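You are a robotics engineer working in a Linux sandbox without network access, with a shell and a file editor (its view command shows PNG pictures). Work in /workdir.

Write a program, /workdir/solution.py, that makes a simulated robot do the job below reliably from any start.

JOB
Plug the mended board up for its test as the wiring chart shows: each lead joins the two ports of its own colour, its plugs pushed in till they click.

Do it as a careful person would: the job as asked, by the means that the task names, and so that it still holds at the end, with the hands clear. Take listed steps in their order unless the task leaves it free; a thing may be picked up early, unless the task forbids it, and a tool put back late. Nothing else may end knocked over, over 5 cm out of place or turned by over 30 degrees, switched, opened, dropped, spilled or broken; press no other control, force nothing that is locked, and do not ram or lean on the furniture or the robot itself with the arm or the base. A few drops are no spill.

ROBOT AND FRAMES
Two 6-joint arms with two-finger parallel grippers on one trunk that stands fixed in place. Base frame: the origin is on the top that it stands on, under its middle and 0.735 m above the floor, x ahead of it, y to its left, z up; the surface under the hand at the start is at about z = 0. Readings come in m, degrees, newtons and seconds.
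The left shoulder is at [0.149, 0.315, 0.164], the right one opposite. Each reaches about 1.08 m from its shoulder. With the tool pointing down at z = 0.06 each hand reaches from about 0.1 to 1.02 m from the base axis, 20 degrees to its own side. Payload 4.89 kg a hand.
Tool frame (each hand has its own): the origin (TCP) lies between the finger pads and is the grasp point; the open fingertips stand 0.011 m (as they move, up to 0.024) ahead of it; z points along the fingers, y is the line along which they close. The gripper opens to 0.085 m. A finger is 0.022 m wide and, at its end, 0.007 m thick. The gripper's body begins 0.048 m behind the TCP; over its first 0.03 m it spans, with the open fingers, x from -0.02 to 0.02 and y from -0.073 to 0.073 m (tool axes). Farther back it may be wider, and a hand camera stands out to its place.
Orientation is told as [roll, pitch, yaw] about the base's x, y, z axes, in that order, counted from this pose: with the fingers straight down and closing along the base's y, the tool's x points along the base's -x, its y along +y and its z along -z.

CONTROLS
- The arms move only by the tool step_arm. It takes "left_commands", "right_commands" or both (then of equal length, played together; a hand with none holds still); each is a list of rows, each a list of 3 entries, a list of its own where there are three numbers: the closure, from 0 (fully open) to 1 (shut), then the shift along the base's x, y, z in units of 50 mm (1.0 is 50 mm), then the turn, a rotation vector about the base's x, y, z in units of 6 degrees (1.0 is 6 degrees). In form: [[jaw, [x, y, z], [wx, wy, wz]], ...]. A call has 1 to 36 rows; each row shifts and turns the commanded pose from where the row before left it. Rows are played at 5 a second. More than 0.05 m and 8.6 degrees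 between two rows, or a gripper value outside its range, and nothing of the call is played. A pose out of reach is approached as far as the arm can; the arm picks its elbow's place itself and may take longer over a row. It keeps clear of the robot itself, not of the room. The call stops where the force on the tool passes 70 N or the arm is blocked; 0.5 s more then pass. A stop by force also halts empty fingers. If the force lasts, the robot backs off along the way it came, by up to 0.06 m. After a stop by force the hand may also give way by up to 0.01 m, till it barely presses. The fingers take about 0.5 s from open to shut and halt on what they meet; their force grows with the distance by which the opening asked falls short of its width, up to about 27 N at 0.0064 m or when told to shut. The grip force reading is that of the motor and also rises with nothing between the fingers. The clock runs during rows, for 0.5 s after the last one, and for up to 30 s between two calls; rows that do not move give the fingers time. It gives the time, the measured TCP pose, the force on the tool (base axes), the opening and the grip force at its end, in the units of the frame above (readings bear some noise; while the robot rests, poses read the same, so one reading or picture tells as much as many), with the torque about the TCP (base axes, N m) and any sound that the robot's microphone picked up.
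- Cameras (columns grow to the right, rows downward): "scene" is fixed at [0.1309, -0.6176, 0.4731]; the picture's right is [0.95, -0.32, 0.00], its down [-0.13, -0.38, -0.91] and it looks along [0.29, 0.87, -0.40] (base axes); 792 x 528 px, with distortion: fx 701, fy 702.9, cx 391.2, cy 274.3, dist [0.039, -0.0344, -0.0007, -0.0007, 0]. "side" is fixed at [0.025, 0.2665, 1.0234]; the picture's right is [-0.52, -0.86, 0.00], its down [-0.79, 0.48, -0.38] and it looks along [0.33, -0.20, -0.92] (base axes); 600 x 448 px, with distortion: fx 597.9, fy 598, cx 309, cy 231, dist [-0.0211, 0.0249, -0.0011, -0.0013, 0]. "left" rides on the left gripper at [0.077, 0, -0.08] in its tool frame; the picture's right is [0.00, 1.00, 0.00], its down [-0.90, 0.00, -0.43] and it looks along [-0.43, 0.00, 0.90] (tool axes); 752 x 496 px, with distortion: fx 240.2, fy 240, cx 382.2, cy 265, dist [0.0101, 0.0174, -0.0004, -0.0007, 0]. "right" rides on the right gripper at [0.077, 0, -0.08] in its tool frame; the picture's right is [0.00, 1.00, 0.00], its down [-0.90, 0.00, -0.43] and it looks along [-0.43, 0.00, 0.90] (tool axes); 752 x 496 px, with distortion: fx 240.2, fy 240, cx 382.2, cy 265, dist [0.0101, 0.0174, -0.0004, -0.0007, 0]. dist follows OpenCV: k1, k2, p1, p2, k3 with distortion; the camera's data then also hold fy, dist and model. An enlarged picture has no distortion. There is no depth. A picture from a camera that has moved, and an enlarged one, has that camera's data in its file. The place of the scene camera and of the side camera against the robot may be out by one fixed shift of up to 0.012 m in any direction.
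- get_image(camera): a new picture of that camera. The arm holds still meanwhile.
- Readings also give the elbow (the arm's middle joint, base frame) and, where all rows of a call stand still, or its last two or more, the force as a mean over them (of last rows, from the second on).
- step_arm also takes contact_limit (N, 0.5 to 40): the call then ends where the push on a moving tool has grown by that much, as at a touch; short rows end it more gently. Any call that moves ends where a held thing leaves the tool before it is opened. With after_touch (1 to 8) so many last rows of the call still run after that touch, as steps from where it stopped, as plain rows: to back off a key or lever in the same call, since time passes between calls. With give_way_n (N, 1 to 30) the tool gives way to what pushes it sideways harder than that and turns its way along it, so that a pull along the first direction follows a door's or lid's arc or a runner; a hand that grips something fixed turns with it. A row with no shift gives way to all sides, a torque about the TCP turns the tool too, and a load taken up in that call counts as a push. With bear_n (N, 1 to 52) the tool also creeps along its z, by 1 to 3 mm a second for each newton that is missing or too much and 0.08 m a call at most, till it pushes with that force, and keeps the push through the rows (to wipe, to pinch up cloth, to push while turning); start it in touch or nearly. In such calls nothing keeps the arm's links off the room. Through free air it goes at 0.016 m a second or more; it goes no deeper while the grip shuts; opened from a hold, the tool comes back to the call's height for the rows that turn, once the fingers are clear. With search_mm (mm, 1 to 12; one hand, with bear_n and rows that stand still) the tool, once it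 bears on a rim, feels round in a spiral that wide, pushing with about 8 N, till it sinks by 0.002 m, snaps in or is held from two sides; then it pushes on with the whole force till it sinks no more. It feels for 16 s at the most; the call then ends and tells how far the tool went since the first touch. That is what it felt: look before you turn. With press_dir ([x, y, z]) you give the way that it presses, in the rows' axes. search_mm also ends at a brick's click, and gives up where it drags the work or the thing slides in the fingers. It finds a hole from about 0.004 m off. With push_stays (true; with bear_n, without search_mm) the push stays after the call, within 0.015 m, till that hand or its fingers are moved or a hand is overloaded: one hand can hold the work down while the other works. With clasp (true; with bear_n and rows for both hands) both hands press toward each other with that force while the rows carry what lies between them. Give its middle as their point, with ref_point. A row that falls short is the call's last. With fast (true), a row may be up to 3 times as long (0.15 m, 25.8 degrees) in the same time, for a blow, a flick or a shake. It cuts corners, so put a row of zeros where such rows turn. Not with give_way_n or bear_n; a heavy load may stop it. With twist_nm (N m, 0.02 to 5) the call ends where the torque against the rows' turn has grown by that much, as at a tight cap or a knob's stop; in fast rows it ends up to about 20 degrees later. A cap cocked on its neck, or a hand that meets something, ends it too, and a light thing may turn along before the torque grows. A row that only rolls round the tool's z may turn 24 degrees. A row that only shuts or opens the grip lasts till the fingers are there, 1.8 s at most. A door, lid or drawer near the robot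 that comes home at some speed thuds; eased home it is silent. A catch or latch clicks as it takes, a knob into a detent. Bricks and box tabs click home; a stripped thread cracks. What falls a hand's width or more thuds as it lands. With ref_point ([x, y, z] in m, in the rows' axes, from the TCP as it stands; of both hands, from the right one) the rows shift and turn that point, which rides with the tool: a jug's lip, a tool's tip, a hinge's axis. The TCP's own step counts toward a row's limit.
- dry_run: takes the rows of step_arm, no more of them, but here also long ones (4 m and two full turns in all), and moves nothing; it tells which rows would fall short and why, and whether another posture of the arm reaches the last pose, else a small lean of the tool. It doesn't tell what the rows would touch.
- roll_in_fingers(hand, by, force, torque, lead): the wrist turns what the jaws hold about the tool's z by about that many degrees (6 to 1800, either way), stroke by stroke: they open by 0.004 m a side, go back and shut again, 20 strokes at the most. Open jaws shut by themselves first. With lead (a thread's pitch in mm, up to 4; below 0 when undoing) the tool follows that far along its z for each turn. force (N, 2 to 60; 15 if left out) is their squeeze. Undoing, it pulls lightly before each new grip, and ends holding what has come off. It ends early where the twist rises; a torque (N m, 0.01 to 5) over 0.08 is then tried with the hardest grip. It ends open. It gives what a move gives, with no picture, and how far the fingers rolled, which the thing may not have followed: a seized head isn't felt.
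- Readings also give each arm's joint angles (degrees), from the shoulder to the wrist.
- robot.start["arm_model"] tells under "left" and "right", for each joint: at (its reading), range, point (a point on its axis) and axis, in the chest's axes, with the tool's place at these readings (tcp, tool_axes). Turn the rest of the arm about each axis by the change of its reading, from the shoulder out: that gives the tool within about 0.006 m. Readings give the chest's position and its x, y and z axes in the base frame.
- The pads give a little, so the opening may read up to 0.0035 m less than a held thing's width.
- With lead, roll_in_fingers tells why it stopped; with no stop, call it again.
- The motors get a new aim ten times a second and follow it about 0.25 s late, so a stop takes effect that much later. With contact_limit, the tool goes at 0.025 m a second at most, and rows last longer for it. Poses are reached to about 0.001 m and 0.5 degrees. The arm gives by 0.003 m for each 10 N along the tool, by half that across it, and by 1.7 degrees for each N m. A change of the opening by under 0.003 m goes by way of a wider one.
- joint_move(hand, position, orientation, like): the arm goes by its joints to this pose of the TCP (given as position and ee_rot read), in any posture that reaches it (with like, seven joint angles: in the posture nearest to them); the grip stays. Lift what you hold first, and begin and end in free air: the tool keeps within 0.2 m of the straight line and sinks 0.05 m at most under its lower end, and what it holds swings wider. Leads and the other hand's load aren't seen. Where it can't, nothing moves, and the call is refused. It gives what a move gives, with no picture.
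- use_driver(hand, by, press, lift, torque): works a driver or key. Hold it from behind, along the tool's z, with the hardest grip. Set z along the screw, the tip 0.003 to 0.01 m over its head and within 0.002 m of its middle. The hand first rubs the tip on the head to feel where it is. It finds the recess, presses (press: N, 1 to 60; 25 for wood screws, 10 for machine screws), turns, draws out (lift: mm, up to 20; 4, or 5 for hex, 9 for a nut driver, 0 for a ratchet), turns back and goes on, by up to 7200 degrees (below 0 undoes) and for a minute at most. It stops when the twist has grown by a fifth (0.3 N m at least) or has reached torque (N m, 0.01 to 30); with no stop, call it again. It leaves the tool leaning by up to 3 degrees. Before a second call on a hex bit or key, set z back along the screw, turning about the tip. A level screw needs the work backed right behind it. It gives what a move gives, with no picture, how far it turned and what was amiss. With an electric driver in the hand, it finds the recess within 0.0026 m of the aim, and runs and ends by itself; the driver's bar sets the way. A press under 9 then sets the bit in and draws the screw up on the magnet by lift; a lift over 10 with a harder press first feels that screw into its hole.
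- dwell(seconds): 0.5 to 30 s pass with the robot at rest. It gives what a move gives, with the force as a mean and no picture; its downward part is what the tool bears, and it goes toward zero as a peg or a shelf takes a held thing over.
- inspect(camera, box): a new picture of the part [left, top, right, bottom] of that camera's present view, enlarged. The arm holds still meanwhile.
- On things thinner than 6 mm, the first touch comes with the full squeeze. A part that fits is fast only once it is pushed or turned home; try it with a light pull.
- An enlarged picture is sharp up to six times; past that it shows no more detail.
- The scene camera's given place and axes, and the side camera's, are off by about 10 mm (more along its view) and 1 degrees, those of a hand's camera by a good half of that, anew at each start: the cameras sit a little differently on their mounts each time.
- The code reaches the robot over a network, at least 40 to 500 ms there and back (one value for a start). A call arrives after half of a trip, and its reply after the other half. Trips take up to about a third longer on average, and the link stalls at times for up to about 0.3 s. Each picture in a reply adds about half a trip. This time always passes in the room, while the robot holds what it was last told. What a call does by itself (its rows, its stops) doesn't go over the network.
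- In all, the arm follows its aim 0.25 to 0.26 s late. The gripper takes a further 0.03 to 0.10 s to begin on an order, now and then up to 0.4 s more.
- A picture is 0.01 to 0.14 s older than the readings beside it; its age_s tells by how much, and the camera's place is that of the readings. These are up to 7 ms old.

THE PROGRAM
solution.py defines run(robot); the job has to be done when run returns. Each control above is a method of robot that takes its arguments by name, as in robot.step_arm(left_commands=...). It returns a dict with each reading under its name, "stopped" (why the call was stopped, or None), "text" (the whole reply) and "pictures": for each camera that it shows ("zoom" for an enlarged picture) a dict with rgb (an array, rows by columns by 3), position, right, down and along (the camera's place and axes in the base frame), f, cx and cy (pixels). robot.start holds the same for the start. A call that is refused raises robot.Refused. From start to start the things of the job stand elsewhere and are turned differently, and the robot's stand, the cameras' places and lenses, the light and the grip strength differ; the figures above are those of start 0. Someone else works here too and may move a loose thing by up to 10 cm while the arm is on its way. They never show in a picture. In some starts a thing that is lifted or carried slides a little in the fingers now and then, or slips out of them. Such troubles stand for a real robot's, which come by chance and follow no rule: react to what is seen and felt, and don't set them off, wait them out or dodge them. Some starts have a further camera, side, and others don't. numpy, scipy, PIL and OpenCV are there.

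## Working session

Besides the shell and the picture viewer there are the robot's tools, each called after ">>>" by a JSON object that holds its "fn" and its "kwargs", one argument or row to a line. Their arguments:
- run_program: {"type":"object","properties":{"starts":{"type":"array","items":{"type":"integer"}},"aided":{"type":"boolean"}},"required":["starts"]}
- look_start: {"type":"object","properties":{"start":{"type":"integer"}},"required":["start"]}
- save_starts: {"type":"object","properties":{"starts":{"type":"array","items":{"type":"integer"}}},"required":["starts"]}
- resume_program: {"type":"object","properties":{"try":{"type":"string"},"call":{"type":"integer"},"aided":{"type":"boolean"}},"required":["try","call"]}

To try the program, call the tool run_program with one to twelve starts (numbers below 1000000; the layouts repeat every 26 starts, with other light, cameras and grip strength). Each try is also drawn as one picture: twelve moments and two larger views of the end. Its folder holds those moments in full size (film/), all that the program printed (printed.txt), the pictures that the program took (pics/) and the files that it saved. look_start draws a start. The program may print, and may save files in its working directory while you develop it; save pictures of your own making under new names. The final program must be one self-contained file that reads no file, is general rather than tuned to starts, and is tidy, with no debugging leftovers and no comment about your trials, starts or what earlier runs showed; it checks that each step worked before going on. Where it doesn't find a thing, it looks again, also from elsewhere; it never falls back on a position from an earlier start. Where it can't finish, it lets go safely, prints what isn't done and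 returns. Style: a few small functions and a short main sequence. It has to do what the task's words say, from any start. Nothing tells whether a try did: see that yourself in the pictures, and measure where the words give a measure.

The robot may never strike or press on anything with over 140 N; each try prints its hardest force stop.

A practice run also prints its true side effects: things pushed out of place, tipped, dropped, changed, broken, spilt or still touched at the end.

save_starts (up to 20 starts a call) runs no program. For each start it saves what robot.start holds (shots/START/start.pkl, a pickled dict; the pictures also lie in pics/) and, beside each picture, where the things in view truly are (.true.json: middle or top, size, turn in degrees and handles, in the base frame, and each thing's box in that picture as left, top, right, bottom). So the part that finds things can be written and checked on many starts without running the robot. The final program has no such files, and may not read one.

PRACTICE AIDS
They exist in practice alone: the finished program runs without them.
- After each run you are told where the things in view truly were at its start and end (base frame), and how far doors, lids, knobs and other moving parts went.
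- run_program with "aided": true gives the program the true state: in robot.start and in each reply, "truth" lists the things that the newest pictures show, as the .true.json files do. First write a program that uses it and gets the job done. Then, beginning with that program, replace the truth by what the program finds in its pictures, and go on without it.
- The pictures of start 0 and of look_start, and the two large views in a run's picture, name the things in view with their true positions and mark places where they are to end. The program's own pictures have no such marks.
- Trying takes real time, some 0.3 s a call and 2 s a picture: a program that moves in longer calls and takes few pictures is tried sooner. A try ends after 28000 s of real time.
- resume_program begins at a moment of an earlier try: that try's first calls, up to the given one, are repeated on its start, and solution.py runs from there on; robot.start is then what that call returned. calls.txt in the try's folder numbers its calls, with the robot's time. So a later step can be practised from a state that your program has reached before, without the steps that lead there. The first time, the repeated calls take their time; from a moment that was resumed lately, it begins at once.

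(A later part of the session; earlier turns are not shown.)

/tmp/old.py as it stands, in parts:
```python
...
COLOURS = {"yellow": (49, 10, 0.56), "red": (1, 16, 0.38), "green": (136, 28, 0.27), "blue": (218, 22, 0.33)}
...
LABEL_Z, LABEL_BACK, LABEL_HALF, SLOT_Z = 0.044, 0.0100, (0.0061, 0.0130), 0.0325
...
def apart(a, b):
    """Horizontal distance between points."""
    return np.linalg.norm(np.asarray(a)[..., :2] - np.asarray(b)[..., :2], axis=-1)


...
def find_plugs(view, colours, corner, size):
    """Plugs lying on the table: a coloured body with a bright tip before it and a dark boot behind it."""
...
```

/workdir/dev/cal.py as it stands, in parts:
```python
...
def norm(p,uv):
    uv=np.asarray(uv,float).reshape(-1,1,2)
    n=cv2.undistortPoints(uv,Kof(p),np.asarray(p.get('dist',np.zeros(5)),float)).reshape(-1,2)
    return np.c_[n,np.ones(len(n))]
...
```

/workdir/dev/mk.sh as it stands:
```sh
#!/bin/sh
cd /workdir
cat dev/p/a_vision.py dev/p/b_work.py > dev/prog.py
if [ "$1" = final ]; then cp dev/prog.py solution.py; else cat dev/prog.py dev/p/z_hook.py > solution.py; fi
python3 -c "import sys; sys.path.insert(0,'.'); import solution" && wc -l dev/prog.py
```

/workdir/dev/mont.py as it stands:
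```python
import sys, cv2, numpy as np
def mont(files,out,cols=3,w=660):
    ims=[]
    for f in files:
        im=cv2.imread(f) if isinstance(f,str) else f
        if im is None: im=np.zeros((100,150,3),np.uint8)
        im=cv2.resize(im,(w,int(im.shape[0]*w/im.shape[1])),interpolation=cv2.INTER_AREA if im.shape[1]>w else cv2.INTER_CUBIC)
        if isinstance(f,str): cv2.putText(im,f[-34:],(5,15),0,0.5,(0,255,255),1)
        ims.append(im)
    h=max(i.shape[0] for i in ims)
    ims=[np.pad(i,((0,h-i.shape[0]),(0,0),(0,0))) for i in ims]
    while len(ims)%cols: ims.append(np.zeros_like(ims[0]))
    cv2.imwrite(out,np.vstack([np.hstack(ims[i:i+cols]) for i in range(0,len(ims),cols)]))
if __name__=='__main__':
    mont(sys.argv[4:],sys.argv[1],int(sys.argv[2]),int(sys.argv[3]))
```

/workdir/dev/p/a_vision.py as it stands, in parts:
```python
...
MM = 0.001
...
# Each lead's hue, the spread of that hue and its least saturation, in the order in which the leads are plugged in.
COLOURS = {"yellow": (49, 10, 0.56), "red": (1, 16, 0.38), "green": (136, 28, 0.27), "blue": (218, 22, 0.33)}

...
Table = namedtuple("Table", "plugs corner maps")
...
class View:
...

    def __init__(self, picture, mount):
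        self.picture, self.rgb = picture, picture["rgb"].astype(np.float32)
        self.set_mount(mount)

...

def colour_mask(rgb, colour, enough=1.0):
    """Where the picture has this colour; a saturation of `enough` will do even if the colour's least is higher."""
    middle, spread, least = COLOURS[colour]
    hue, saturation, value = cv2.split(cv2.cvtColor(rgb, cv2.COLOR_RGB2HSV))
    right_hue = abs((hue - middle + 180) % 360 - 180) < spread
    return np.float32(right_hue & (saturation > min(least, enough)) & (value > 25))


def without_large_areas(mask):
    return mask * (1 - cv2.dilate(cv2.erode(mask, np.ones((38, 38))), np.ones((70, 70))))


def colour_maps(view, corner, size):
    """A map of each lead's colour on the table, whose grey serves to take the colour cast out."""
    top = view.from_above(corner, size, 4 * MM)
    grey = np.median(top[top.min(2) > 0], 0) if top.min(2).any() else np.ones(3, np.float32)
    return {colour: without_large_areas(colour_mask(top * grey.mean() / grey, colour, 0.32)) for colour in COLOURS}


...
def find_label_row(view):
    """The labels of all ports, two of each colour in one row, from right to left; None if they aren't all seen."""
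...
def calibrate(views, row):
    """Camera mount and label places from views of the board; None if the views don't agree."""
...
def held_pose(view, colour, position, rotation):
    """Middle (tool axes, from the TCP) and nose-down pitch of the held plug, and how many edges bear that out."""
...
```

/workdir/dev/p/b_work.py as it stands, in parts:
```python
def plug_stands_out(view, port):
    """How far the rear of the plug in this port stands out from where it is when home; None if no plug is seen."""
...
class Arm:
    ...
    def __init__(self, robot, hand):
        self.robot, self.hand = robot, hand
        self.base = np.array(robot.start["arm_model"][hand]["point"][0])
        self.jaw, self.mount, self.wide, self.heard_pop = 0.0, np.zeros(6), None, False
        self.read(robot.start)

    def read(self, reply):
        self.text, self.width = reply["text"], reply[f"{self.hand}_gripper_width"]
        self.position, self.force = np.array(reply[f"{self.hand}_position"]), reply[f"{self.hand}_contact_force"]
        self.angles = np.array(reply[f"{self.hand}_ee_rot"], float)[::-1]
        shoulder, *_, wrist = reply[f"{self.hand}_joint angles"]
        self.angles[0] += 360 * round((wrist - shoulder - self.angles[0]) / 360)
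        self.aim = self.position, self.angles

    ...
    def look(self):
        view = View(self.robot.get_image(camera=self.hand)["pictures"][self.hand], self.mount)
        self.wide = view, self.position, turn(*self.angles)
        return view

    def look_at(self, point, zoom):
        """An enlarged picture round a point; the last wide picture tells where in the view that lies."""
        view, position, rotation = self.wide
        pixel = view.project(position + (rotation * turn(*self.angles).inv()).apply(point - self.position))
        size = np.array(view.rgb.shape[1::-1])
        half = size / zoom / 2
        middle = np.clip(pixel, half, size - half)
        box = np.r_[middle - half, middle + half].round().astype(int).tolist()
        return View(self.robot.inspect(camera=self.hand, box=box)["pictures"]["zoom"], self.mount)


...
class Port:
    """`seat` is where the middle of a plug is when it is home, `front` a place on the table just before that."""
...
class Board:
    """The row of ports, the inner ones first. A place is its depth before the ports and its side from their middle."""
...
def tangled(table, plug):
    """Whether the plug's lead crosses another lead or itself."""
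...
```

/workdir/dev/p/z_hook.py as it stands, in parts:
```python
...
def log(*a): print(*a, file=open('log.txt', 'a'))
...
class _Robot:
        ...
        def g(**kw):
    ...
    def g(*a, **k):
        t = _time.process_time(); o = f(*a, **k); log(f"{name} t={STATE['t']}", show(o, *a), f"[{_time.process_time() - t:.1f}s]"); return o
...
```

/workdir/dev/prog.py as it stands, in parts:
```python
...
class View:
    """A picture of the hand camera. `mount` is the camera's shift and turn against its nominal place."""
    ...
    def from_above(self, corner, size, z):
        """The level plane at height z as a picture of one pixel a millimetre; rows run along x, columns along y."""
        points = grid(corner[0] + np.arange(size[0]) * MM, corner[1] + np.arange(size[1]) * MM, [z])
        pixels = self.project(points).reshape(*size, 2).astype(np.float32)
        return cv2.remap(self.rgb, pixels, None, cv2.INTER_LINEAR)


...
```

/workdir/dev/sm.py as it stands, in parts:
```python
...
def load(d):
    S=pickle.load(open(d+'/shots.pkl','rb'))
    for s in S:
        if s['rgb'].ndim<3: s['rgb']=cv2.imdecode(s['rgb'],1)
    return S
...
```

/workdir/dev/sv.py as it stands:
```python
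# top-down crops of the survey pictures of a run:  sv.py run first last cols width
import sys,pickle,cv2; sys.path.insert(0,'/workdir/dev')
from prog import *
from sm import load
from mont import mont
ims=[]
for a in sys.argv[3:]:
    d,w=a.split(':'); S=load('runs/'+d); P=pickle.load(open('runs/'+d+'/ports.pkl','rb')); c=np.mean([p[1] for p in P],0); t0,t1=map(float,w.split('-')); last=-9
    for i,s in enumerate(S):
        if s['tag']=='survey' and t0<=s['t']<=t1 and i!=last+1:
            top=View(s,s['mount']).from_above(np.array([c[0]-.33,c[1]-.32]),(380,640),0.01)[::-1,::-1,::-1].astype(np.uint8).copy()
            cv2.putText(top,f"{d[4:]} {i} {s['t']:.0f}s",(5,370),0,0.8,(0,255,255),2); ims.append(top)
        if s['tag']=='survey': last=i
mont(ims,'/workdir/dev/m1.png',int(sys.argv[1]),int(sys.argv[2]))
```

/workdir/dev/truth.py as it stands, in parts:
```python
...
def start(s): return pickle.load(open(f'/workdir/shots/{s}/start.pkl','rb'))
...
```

View /workdir/dev/m1.png

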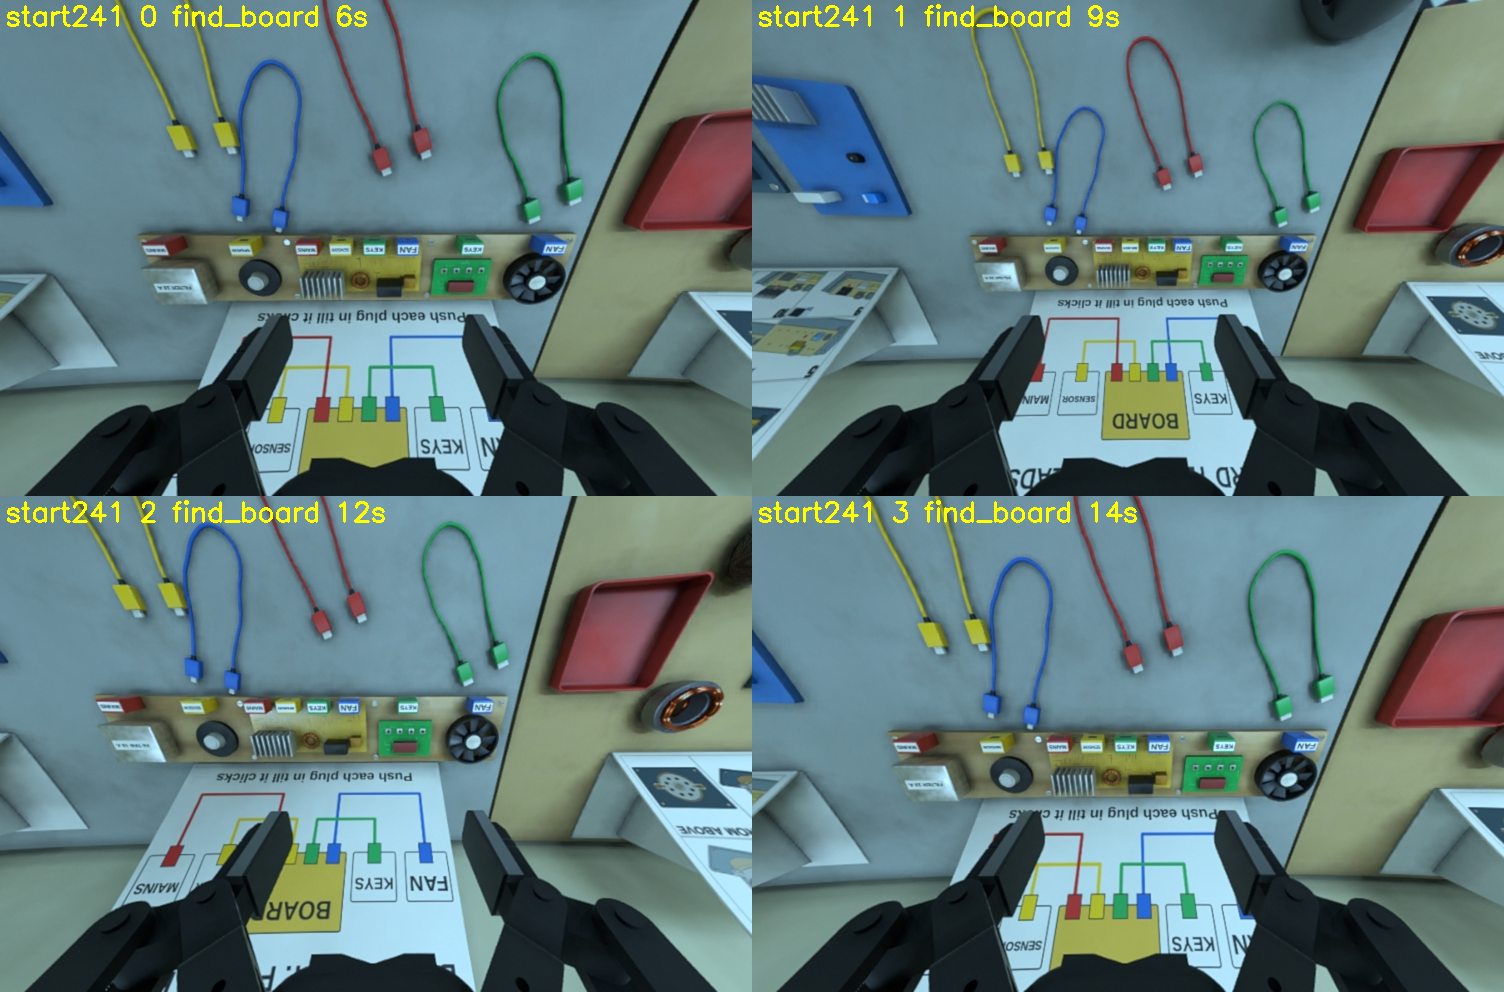

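```bash
cd /workdir && cat dev/sm.py | head -12; cat > dev/t_wb.py <<'EOF'
import sys,pickle,cv2,glob; sys.path.insert(0,'/workdir/dev')
from prog import *
from sm import load
rows=[];seen=set()
for d in sorted(glob.glob('runs/0*')):
    n=int(d.split('start')[1])
    if n in seen: continue
    try: S=load(d); s=S[0]; assert s['tag']=='find_board' and s['cam']=='left'
    except Exception as e: continue
    seen.add(n); v=View(s,np.zeros(6)); top=v.from_above((0.2,0.0),(150,400),0).reshape(-1,3); g=np.median(top[top.min(1)>0],0)
    allm=np.median(v.rgb.reshape(-1,3),0)
    s2=[x for x in S if x['tag']=='take']; z=np.median(View(s2[0],np.zeros(6)).rgb.reshape(-1,3),0) if s2 else g
    rows.append([n,g.mean(),g[0]/g[1],g[2]/g[1],allm[0]/allm[1],allm[2]/allm[1],z[0]/z[1],z[2]/z[1]])
R=np.array(rows); np.set_printoptions(suppress=True,precision=3,linewidth=150)
print(len(R)); print(R[:,1:].mean(0),R[:,1:].std(0)); print(R[:,1:].min(0),R[:,1:].max(0)); print(R[R[:,0]==241]); print('zoom-table',(R[:,6:]-R[:,2:4]).std(0),'all-table',(R[:,4:6]-R[:,2:4]).mean(0),(R[:,4:6]-R[:,2:4]).std(0))
print(R[np.argsort(R[:,2])][[0,1,2,-3,-2,-1]]); print(R[np.argsort(R[:,3])][[0,1,2,-3,-2,-1]])
EOF
python3 dev/t_wb.py; cat dev/t_cast2.py
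```

```text
import sys,pickle,cv2
sys.path.insert(0,'/workdir/dev')
from mont import mont
def load(d):
    S=pickle.load(open(d+'/shots.pkl','rb'))
    for s in S:
        if s['rgb'].ndim<3: s['rgb']=cv2.imdecode(s['rgb'],1)
    return S
if __name__=='__main__':
    ims=[]
    for a in sys.argv[3:]:
        d,w=a.split(':'); S=load('runs/'+d); idx=[]
99
[124.479   0.963   0.958   0.982   0.886   0.986   0.954] [14.09   0.039  0.036  0.042  0.039  0.048  0.043]
[92.903  0.752  0.886  0.758  0.799  0.752  0.815] [160.833   1.064   1.099   1.085   0.992   1.093   1.099]
[[241.    128.892   0.752   1.099   0.758   0.992   0.752   1.099]]
zoom-table [0.02  0.022] all-table [ 0.019 -0.072] [0.009 0.023]
[[241.    128.892   0.752   1.099   0.758   0.992   0.752   1.099]
 [108.    151.619   0.881   1.011   0.897   0.923   0.894   0.977]
 [118.    116.906   0.89    0.983   0.897   0.88    0.891   0.98 ]
 [155.    114.353   1.029   0.902   1.053   0.814   1.039   0.903]
 [ 56.    151.46    1.042   0.895   1.065   0.819   1.067   0.872]
 [ 17.    144.924   1.064   0.914   1.085   0.859   1.076   0.916]]
[[189.    140.227   1.004   0.886   1.028   0.799   1.048   0.815]
 [150.    107.929   0.972   0.888   1.009   0.842   0.971   0.885]
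 [ 56.    151.46    1.042   0.895   1.065   0.819   1.067   0.872]
 [271.    126.379   0.955   1.038   0.984   0.959   0.99    1.02 ]
 [125.    107.734   0.947   1.04    0.963   0.954   0.955   1.036]
 [241.    128.892   0.752   1.099   0.758   0.992   0.752   1.099]]
import sys,pickle,cv2; sys.path[:0]=['/workdir/dev','/tmp']
import numpy as np, old, prog as new
from mont import mont
F=pickle.load(open('/tmp/firsts.pkl','rb')); ims=[]; show=list(map(int,sys.argv[1:])); rows={}
for k,(d,s,P) in sorted(F.items(),key=lambda t:(t[0]%26,t[0])):
    s=dict(s); s['rgb']=cv2.imdecode(s['rgb'],1) if s['rgb'].ndim<3 else s['rgb']
    c=np.mean([p[1] for p in P],0); corner=np.array([0.0,c[1]-.45]); size=(int((c[0]+.011)/.001),900); r=[]
    v=new.View(s,s['mount']); pl=[p for p in new.find_plugs(v,list(new.COLOURS),corner,(size[0]+20,900)) if p.middle[0]<c[0]]
    pl=sum([[p for p in pl if p.colour==col][:2] for col in new.COLOURS],[])
    for M in (old,new):
        maps=M.colour_maps(v,corner,(size[0]-10,900)); T=M.Table(pl,corner,maps)
        r.append(''.join(col[0] for col in M.COLOURS if any(M.tangled(T,p) for p in pl if p.colour==col)) or '-')
    rows.setdefault(k%26,[]).append(f"{k}:{r[0]}>{r[1]}")
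    if k in show:
        o=np.zeros((size[0]-10,900,3))
        for kk,col in zip(new.COLOURS,[(255,255,0),(255,0,0),(0,255,0),(0,80,255)]): o[maps[kk]>0]=col
        o=o[::-1,::-1,::-1].astype(np.uint8).copy(); cv2.putText(o,str(k),(5,30),0,1,(255,255,255),2); ims.append(o[:370])
for l,r in rows.items(): print(l,*r)
mont(ims,'/workdir/dev/m1.png',3,520)
```

>>> {"fn": "save_starts", "kwargs": {
  "starts": [7000,7001,7002,7003,7004,7005,7006,7007,7008,7009,7010,7011,7012,7013,7014,7015,7016,7017,7018,7019]
}}

```text
shots/7000: start.pkl, pics/000_scene.true.json, pics/000_right.true.json, pics/000_left.true.json, pics/000_side.true.json
shots/7001: start.pkl, pics/000_scene.true.json, pics/000_right.true.json, pics/000_left.true.json, pics/000_side.true.json
shots/7002: start.pkl, pics/000_scene.true.json, pics/000_right.true.json, pics/000_left.true.json, pics/000_side.true.json
shots/7003: start.pkl, pics/000_scene.true.json, pics/000_right.true.json, pics/000_left.true.json, pics/000_side.true.json
shots/7004: start.pkl, pics/000_scene.true.json, pics/000_right.true.json, pics/000_left.true.json, pics/000_side.true.json
shots/7005: start.pkl, pics/000_scene.true.json, pics/000_right.true.json, pics/000_left.true.json, pics/000_side.true.json
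shots/7006: start.pkl, pics/000_scene.true.json, pics/000_right.true.json, pics/000_left.true.json, pics/000_side.true.json
shots/7007: start.pkl, pics/000_scene.true.json, pics/000_right.true.json, pics/000_left.true.json, pics/000_side.true.json
shots/7008: start.pkl, pics/000_scene.true.json, pics/000_right.true.json, pics/000_left.true.json, pics/000_side.true.json
shots/7009: start.pkl, pics/000_scene.true.json, pics/000_right.true.json, pics/000_left.true.json, pics/000_side.true.json
shots/7010: start.pkl, pics/000_scene.true.json, pics/000_right.true.json, pics/000_left.true.json, pics/000_side.true.json
shots/7011: start.pkl, pics/000_scene.true.json, pics/000_right.true.json, pics/000_left.true.json, pics/000_side.true.json
shots/7012: start.pkl, pics/000_scene.true.json, pics/000_right.true.json, pics/000_left.true.json, pics/000_side.true.json
shots/7013: start.pkl, pics/000_scene.true.json, pics/000_right.true.json, pics/000_left.true.json, pics/000_side.true.json
shots/7014: start.pkl, pics/000_scene.true.json, pics/000_right.true.json, pics/000_left.true.json, pics/000_side.true.json
shots/7015: start.pkl, pics/000_scene.true.json, pics/000_right.true.json, pics/000_left.true.json, pics/000_side.true.json
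shots/7016: start.pkl, pics/000_scene.true.json, pics/000_right.true.json, pics/000_left.true.json, pics/000_side.true.json
shots/7017: start.pkl, pics/000_scene.true.json, pics/000_right.true.json, pics/000_left.true.json, pics/000_side.true.json
shots/7018: start.pkl, pics/000_scene.true.json, pics/000_right.true.json, pics/000_left.true.json, pics/000_side.true.json
shots/7019: start.pkl, pics/000_scene.true.json, pics/000_right.true.json, pics/000_left.true.json, pics/000_side.true.json
```

```bash
cd /workdir && ls shots | wc -l; ls runs/039_start241 runs/039_start241/pics runs/039_start241/film | head -30 | tr '\n' ' '; cat > dev/t_q.py <<'EOF'
import sys,pickle,cv2,glob; sys.path.insert(0,'/workdir/dev')
import numpy as np
from sm import load
def q(rgb):
    g=rgb.astype(np.float32).mean(2); lap=cv2.filter2D(g,-1,np.array([[1,-2,1],[-2,4,-2],[1,-2,1]],np.float32))
    noise=np.mean(np.sort(abs(lap).ravel())[:lap.size//2])/6/0.324
    gr=lambda s:np.percentile(np.hypot(*np.gradient(cv2.GaussianBlur(g,None,s))),99.5)
    return np.median(g),noise,gr(0.5)/gr(2.5)
R=[];seen=set()
for d in sorted(glob.glob('runs/0*')):
    n=int(d.split('start')[1])
    if n in seen: continue
    try: s=pickle.load(open(d+'/shots.pkl','rb'))[0]; assert s['tag']=='find_board' and s['cam']=='left'
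    except Exception: continue
    seen.add(n); R.append([n,*q(cv2.imdecode(s['rgb'],1) if s['rgb'].ndim<3 else s['rgb'])])
R=np.array(R); np.set_printoptions(suppress=True,precision=2,linewidth=170)
for k,name in ((1,'bright'),(2,'noise'),(3,'sharp')): print(name,[(int(r[0]),round(r[k],2)) for r in R[np.argsort(R[:,k])][[0,1,2,len(R)//2,-3,-2,-1]]])
print(R[R[:,0]==241])
R=[]
for d in glob.glob('shots/*'):
    st=pickle.load(open(d+'/start.pkl','rb'))
    for cam in ('left','right'):
        rgb=st['pictures'][cam]['rgb']; m=np.median(rgb.reshape(-1,3),0); R.append([int(d[6:]),cam=='left',*q(rgb)])
R=np.array(R)
for k,name in ((2,'bright'),(3,'noise'),(4,'sharp')): print(name,[(int(r[0]),int(r[1]),round(r[k],2)) for r in R[np.argsort(R[:,k])][[0,1,2,len(R)//2,-3,-2,-1]]])
EOF
python3 dev/t_q.py | sed 's/np.float64//g'
```

```text
46
runs/039_start241: calls.txt film film.png log.txt pics printed.txt shots.pkl solution.py  runs/039_start241/film: 00_0s.png 01_0s.png 02_7s.png 03_7s.png 04_7s.png 05_7s.png 06_12s.png 07_12s.png 08_12s.png 09_12s.png 10_14s.png 11_14s.png  runs/039_start241/pics: 000_left.json 000_left.png 000_right.json 000_right.png 000_scene.json bright [(42, (89.33)), (114, (93.67)), (20, (96.67)), (43, (119.0)), (141, (152.0)), (41, (152.67)), (215, (156.33))]
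noise [(129, (0.64)), (107, (0.65)), (20, (0.65)), (115, (0.71)), (28, (0.82)), (109, (0.84)), (17, (0.85))]
sharp [(129, (1.96)), (55, (2.06)), (34, (2.08)), (5211, (2.66)), (59, (3.5)), (163, (3.57)), (28, (3.69))]
[[241.   123.67   0.68   2.43]]
bright [(7013, 1, (89.33)), (10, 0, (92.0)), (10, 1, (92.0)), (7011, 1, (109.33)), (7017, 0, (141.33)), (8, 1, (145.0)), (7012, 1, (166.0))]
noise [(7008, 0, (0.65)), (6, 1, (0.66)), (7006, 1, (0.67)), (7019, 1, (0.73)), (8, 1, (0.88)), (25, 1, (0.89)), (7012, 1, (1.02))]
sharp [(7001, 0, (2.07)), (6, 1, (2.09)), (2, 0, (2.09)), (2, 1, (2.72)), (16, 0, (3.66)), (7, 0, (3.66)), (13, 0, (3.72))]
```

>>> {"fn": "look_start", "kwargs": {
  "start": 241
}}

```text
time_s: 0.0
left_position: [0.3717, 0.474, 0.2776]
left_ee_rot: [0.0, 0.0, 0.0]
left_contact_force: [-0.4, 0.3, 0.1]
left_moment: [-0.01, -0.04, 0.0]
left_gripper_width: 0.085
left_grasp_force: 0.1
left_joint angles: [-34.9, -28.9, 0.0, 121.3, 92.4, 90.0, -34.9]
left_elbow: [-0.1055, 0.296, 0.5381]
right_position: [0.3861, 0.0438, 0.3517]
right_ee_rot: [0.0, 0.0, 0.0]
right_contact_force: [0.1, -0.1, 0.0]
right_moment: [0.01, -0.01, 0.01]
right_gripper_width: 0.0855
right_grasp_force: 0.1
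right_joint angles: [41.2, 7.9, 0.0, 80.8, 88.8, 90.0, 41.2]
right_elbow: [0.1009, -0.3771, 0.5841]
chest position: [-0.0, 0.0001, 0.1639]
chest axes: [[1.0, -0.0002, 0.0], [0.0002, 1.0, 0.0], [0.0, 0.0, 1.0]]
pictures: runs/041_start241/pics/000_scene.png, runs/041_start241/pics/000_right.png, runs/041_start241/pics/000_left.png, runs/041_start241/pics/000_side.png
```

```bash
cd /workdir && python3 - <<'EOF'
import sys,cv2,pickle; sys.path.insert(0,'dev')
from mont import mont
ims=[cv2.resize(cv2.imread(f'runs/041_start241/pics/000_{c}.png'),(752,496)) for c in ('scene','right','left','side')]
for n,c in ((7012,'left'),(7013,'left')): ims.append(pickle.load(open(f'shots/{n}/start.pkl','rb'))['pictures'][c]['rgb'][...,::-1].copy())
mont(ims,'dev/m1.png',3,420)
EOF
```

```text
(no output)
```

View /workdir/dev/m1.png

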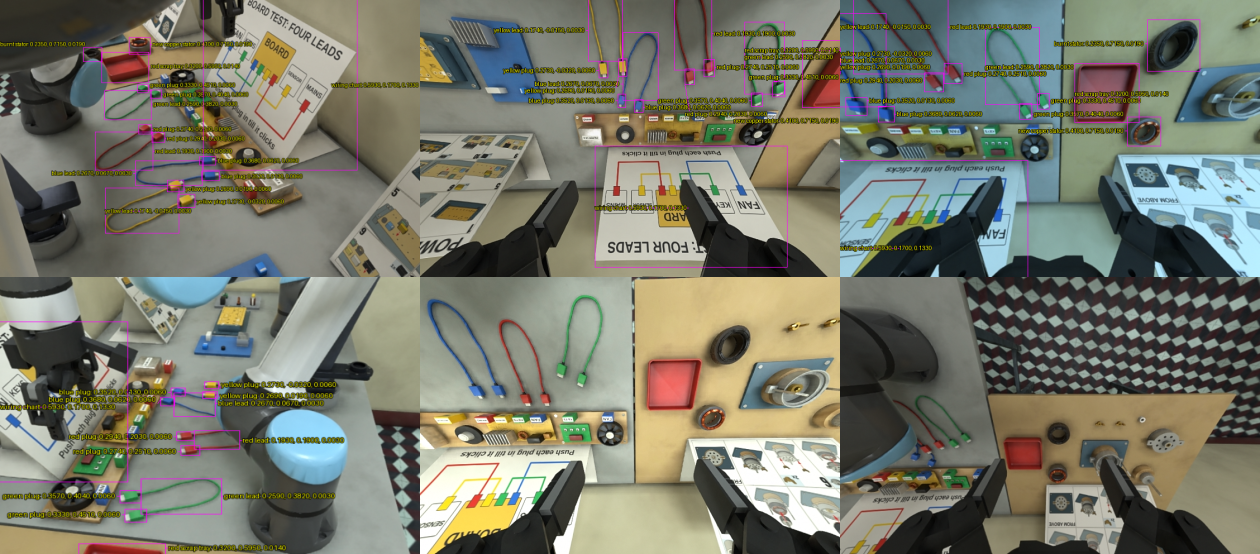

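```bash
cd /workdir && cat > dev/t_hue.py <<'EOF'
import sys,pickle,cv2,glob,collections; sys.path[:0]=['/workdir/dev','/tmp']
import numpy as np, old
from old import *
D=collections.defaultdict(list);seen=set(); keep={}
def hsv(c): return cv2.cvtColor(np.float32(c).reshape(1,1,3),cv2.COLOR_RGB2HSV)[0,0]
for d in sorted(glob.glob('runs/0*'),reverse=True):
    n=int(d.split('start')[1])
    if n in seen or int(d[5:8])<20 or 33<int(d[5:8])<39: continue
    try: S=pickle.load(open(d+'/shots.pkl','rb')); P=pickle.load(open(d+'/ports.pkl','rb')); assert S[0]['tag']=='find_board' and S[9]['tag']=='survey'
    except Exception: continue
    seen.add(n); keep[n]=d
    dec=lambda s: dict(s,rgb=cv2.imdecode(s['rgb'],1) if s['rgb'].ndim<3 else s['rgb'])
    m=S[9]['mount']; v=View(dec(S[0]),m); top=v.from_above((0.2,0.0),(150,400),0).reshape(-1,3); g=np.median(top[top.min(1)>0],0); gain=125/g
    for s in S[:9]:
        v=View(dec(s),m)
        for col,seat,yaw in P:
            lab=np.r_[seat[:2],LABEL_Z]+[.011,0,0]
            if apart(lab,v.origin)<v.origin[2] or s is S[0]:
                c=v.from_above(lab[:2]-[.012,.011],(5,23),LABEL_Z).reshape(-1,3)
                if c.min()>0: D['port',col].append(hsv(c.mean(0)*gain))
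    v=View(dec(S[9]),m); c=np.mean([p[1] for p in P],0)
    for p in find_plugs(v,COLOURS,np.array([0,c[1]-.45]),(int(c[0]*1000)+10,900)):
        if p.score>1: D['plug',p.colour].append(hsv(np.median(v.from_above(p.middle[:2]-.005,(10,10),.009).reshape(-1,3),0)*gain))
    D['wood',''].append(hsv(np.median(v.from_above(c[:2]+[.012,-.22],(8,40),.012).reshape(-1,3),0)*gain))
    D['bench',''].append(hsv(np.median(v.from_above(c[:2]+[-.14,.33],(20,20),0).reshape(-1,3),0)*gain))
np.set_printoptions(suppress=True,precision=2,linewidth=170); print(len(seen)); pickle.dump(keep,open('/tmp/keep.pkl','wb'))
for k,a in sorted(D.items()):
    a=np.array(a); a[:,0]=(a[:,0]+90)%360-90; print(k,len(a),*[np.percentile(a[:,i],[0.3,3,50,97,99.7]) for i in range(3)])
EOF
python3 dev/t_hue.py
```

```text
76
('bench', '') 76 [32.85 32.92 34.08 35.46 35.77] [0.35 0.35 0.37 0.39 0.39] [125.22 128.18 153.98 186.3  189.32]
('plug', 'blue') 152 [219.25 219.98 221.11 222.4  222.82] [0.53 0.55 0.62 0.68 0.69] [139.08 153.62 177.36 204.01 217.94]
('plug', 'green') 152 [136.9  137.32 138.41 141.01 142.15] [0.36 0.38 0.55 0.6  0.62] [122.39 131.29 152.18 183.34 198.36]
('plug', 'red') 152 [-1.37 -0.82  1.12  1.87  2.19] [0.5  0.55 0.63 0.66 0.67] [142.6  149.16 171.94 202.47 217.1 ]
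('plug', 'yellow') 152 [43.6  44.38 45.73 47.5  53.78] [0.66 0.7  0.79 0.85 0.86] [162.47 178.29 205.66 234.58 243.85]
('port', 'blue') 829 [-79.5    7.88  32.42 232.93 260.28] [0.   0.01 0.26 0.36 0.42] [ 50.98  58.74  99.77 151.01 163.72]
('port', 'green') 1102 [-83.39  10.96  38.14 228.14 258.54] [0.   0.   0.27 0.42 0.45] [ 33.99  42.33  82.51 127.34 142.86]
('port', 'red') 835 [-73.58   1.38  28.37 174.88 244.53] [0.   0.01 0.38 0.55 0.59] [ 55.41  65.08  93.06 124.05 135.39]
('port', 'yellow') 1140 [-70.53  15.44  33.23  98.87 255.34] [0.   0.01 0.33 0.71 0.74] [ 41.66  54.24  88.52 126.09 137.86]
('wood', '') 76 [29.69 30.   30.9  32.35 33.15] [0.45 0.46 0.48 0.49 0.5 ] [106.63 117.5  135.26 155.31 162.5 ]
```

```bash
cd /workdir && sed -i 's/+\[.011,0,0\]/+[.021,0,0]/; s/if c.min()>0: D/if c.min()>0 and v.origin[0]<lab[0]-0.03: D/' dev/t_hue.py && python3 dev/t_hue.py | grep port
```

```text
('port', 'blue') 716 [218.98 219.5  221.43 223.78 224.65] [0.43 0.47 0.6  0.73 0.75] [ 89.53 100.64 143.84 176.6  192.75]
('port', 'green') 970 [ 26.62  34.59 136.45 141.13 143.19] [0.02 0.14 0.51 0.62 0.64] [ 36.48  41.19 109.94 135.81 149.72]
('port', 'red') 728 [0.33 1.36 2.97 6.22 6.8 ] [0.53 0.57 0.64 0.69 0.72] [ 93.97 106.4  127.1  154.33 173.05]
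('port', 'yellow') 983 [39.04 41.74 44.4  46.08 46.77] [0.21 0.61 0.71 0.78 0.8 ] [ 54.7  107.17 151.17 189.14 207.53]
```

```bash
cd /workdir && python3 - <<'EOF'
def rep(a,b):
    global s
    assert s.count(a)==1,a
    s=s.replace(a,b)
p='dev/p/a_vision.py'; s=open(p).read()
rep('''    def __init__(self, picture, mount):
        self.picture, self.rgb = picture, picture["rgb"].astype(np.float32)
''','''    def __init__(self, picture, mount, gains=1):
        self.picture, self.rgb = picture, np.float32(picture["rgb"] * gains)
''')
rep('''def colour_mask(rgb''','''def white_balance(picture):
    """The gains that make the table, which fills the upper middle of the picture, a middle grey."""
    rows, columns, _ = picture["rgb"].shape
    return 125 / np.maximum(np.median(picture["rgb"][:rows // 3, columns // 4:-columns // 4], (0, 1)), 1)


def colour_mask(rgb''')
rep('''    """A map of each lead's colour on the table, whose grey serves to take the colour cast out."""
    top = view.from_above(corner, size, 4 * MM)
    grey = np.median(top[top.min(2) > 0], 0) if top.min(2).any() else np.ones(3, np.float32)
    return {colour: without_large_areas(colour_mask(top * grey.mean() / grey, colour, 0.32)) for colour in COLOURS}
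''','''    """A map of each lead's colour on the table."""
    top = view.from_above(corner, size, 4 * MM)
    return {colour: without_large_areas(colour_mask(top, colour, 0.32)) for colour in COLOURS}
''')
rep('''{"yellow": (49, 10, 0.56), "red": (1, 16, 0.38), "green": (136, 28, 0.27), "blue": (218, 22, 0.33)}''','''{"yellow": (49, 10, 0.56), "red": (1, 16, 0.38), "green": (138, 28, 0.27), "blue": (221, 22, 0.33)}''')
open(p,'w').write(s)
p='dev/p/b_work.py'; s=open(p).read()
rep("self.jaw, self.mount, self.wide, self.heard_pop = 0.0, np.zeros(6), None, False","self.jaw, self.mount, self.gains, self.wide, self.heard_pop = 0.0, np.zeros(6), None, None, False")
rep('''        view = View(self.robot.get_image(camera=self.hand)["pictures"][self.hand], self.mount)
''','''        """A wide picture; the first one sets the white balance."""
        picture = self.robot.get_image(camera=self.hand)["pictures"][self.hand]
        if self.gains is None:
            self.gains = white_balance(picture)
        view = View(picture, self.mount, self.gains)
''')
rep('''["pictures"]["zoom"], self.mount)''','''["pictures"]["zoom"], self.mount, self.gains)''')
open(p,'w').write(s)
EOF
dev/mk.sh; nproc; cat > dev/t_deg.py <<'EOF'
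# vision on stored runs with spoilt pictures, against the same steps of the former version on the clean ones
import os; os.environ['OMP_NUM_THREADS']=os.environ['OPENBLAS_NUM_THREADS']='1'
import sys,pickle,cv2,re,collections; sys.path[:0]=['/workdir/dev','/tmp']
import numpy as np, old, prog as new
from scipy.spatial.transform import Rotation
from multiprocessing import Pool
from sm import load
cv2.setNumThreads(1)
DEG={'none':{}, 'cyan':dict(g=(.72,1,1.15)),'warm':dict(g=(1.25,1,.72)),'magenta':dict(g=(1.15,.85,1.15)),'dark':dict(g=.5,noise=2),'bright':dict(g=1.4),'vbright':dict(g=1.7),'blur':dict(blur=1.0),'noise':dict(noise=7)}
def spoil(s,g=1,blur=0,noise=0):
    a=np.float32(s['rgb'])*np.float32(g)
    if blur: a=cv2.GaussianBlur(a,None,blur*(1 if s['tag'] in('find_board','survey') else 2))
    return dict(s,rgb=np.clip(a+np.random.normal(0,noise,a.shape),0,255).round().astype(np.uint8))
def one(job):
    d,k=job; S=load(d); P=pickle.load(open(d+'/ports.pkl','rb')); L=open(d+'/log.txt').read(); C=collections.Counter(); m=S[9]['mount']
    T=[spoil(s,**DEG[k]) for s in S]; gains=new.white_balance(T[0]); V=lambda i,m=m:new.View(T[i],m,gains)
    views=[V(i,np.zeros(6)) for i in range(9)]; row=new.find_label_row(views[0]); f=row and new.calibrate(views,row)
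    if not f: C['norow' if not row else 'nocal']+=1
    else:
        B=new.Board([c for c,_ in row],f[1]); e=max(min(new.apart(p.seat,q[1]) for q in P) for p in B.ports); C['cal>1mm']+=e>.001
    c=np.mean([p[1] for p in P],0); corner=np.array([0,c[1]-.45]); size=(int(c[0]*1000)+31,900)
    a=[p for p in old.find_plugs(old.View(S[9],m),old.COLOURS,corner,size) if p.score>.9]; b=new.find_plugs(V(9),new.COLOURS,corner,size)
    C['plugs']+=len(a); C['lost']+=sum(not any(p.colour==q.colour and new.apart(p.middle,q.middle)<.004 and abs((p.yaw-q.yaw+180)%360-180)<15 for q in b) for p in a)
    sz=(size[0]-30,900); ta=old.Table(a,corner,old.colour_maps(old.View(S[9],m),corner,sz)); tb=new.Table(a,corner,new.colour_maps(V(9),corner,sz))
    C['tangle+']+=sum(new.tangled(tb,p)>old.tangled(ta,p) for p in a); C['tangle-']+=sum(new.tangled(tb,p)<old.tangled(ta,p) for p in a)
    col=None
    for l in L.split('\n'):
        if l.startswith('next_step') and '->' in l: col=[c for c in new.COLOURS if c[0]==l.split()[2][0]][0]
        if g:=re.match(r'  shot (\d+) (\w+)',l): i=int(g[1])
        if g:=re.match(r'choose_grip t=\S+ \w\((\S+?),(\S+?),(\S+?)\|',l):
            at=np.array([float(g[1]),float(g[2])]); b=new.find_plugs(V(i),[col],at-.06,(120,120)); C['near']+=1
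            C['nearlost']+=not any(new.apart(at,q.middle)<.003 and abs((float(g[3])-q.yaw+180)%360-180)<8 for q in b)
        if g:=re.match(r'held_pose t=\S+ \[(.*?)\] (\S+) n=(\d+)',l):
            o,p,n=new.held_pose(V(i),col,S[i]['tcp'],Rotation.from_matrix(S[i]['rot'])); C['held']+=1
            if int(g[3])>=7: C['heldunclear']+=n<7; C['heldoff']+=n>=7 and (np.linalg.norm(o*1000-np.array(g[1].split(),float))>1.5 or abs(p-float(g[2]))>4)
        if g:=re.match(r'plug_stands_out t=\S+ (\w+) (\S+) seat \[(.*?)\]',l):
            port=new.Port(g[1],np.zeros(3),P[0][2]); port.seat=np.array(g[3].split(),float); o=new.plug_stands_out(V(i),port); C['check']+=1
            C['checkoff']+=(o is not None and o<.0009)!=(g[2]!='None' and float(g[2])<.9)
    return k,C
if __name__=='__main__':
    keep=pickle.load(open('/tmp/keep.pkl','rb')); ds=[d for d in keep.values() if d[5:8] in('030','031','039')][::int(sys.argv[1])]; R=collections.defaultdict(collections.Counter)
    for k,C in Pool(4).imap_unordered(one,[(d,k) for d in ds for k in (sys.argv[2:] or DEG)]): R[k]+=C
    print(len(ds),'runs')
    for k in R: print(k,{a:int(b) for a,b in R[k].items()})
EOF
time python3 dev/t_deg.py 4
```

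```text
860 dev/prog.py
2
Still running in the background as job /tmp/bash_jobs.1000/a89ba4daa13a (pid 9997).
```

```bash
cd /workdir && python3 dev/sv.py 5 320 039_start193:0-1000
```

```text
(no output)
```

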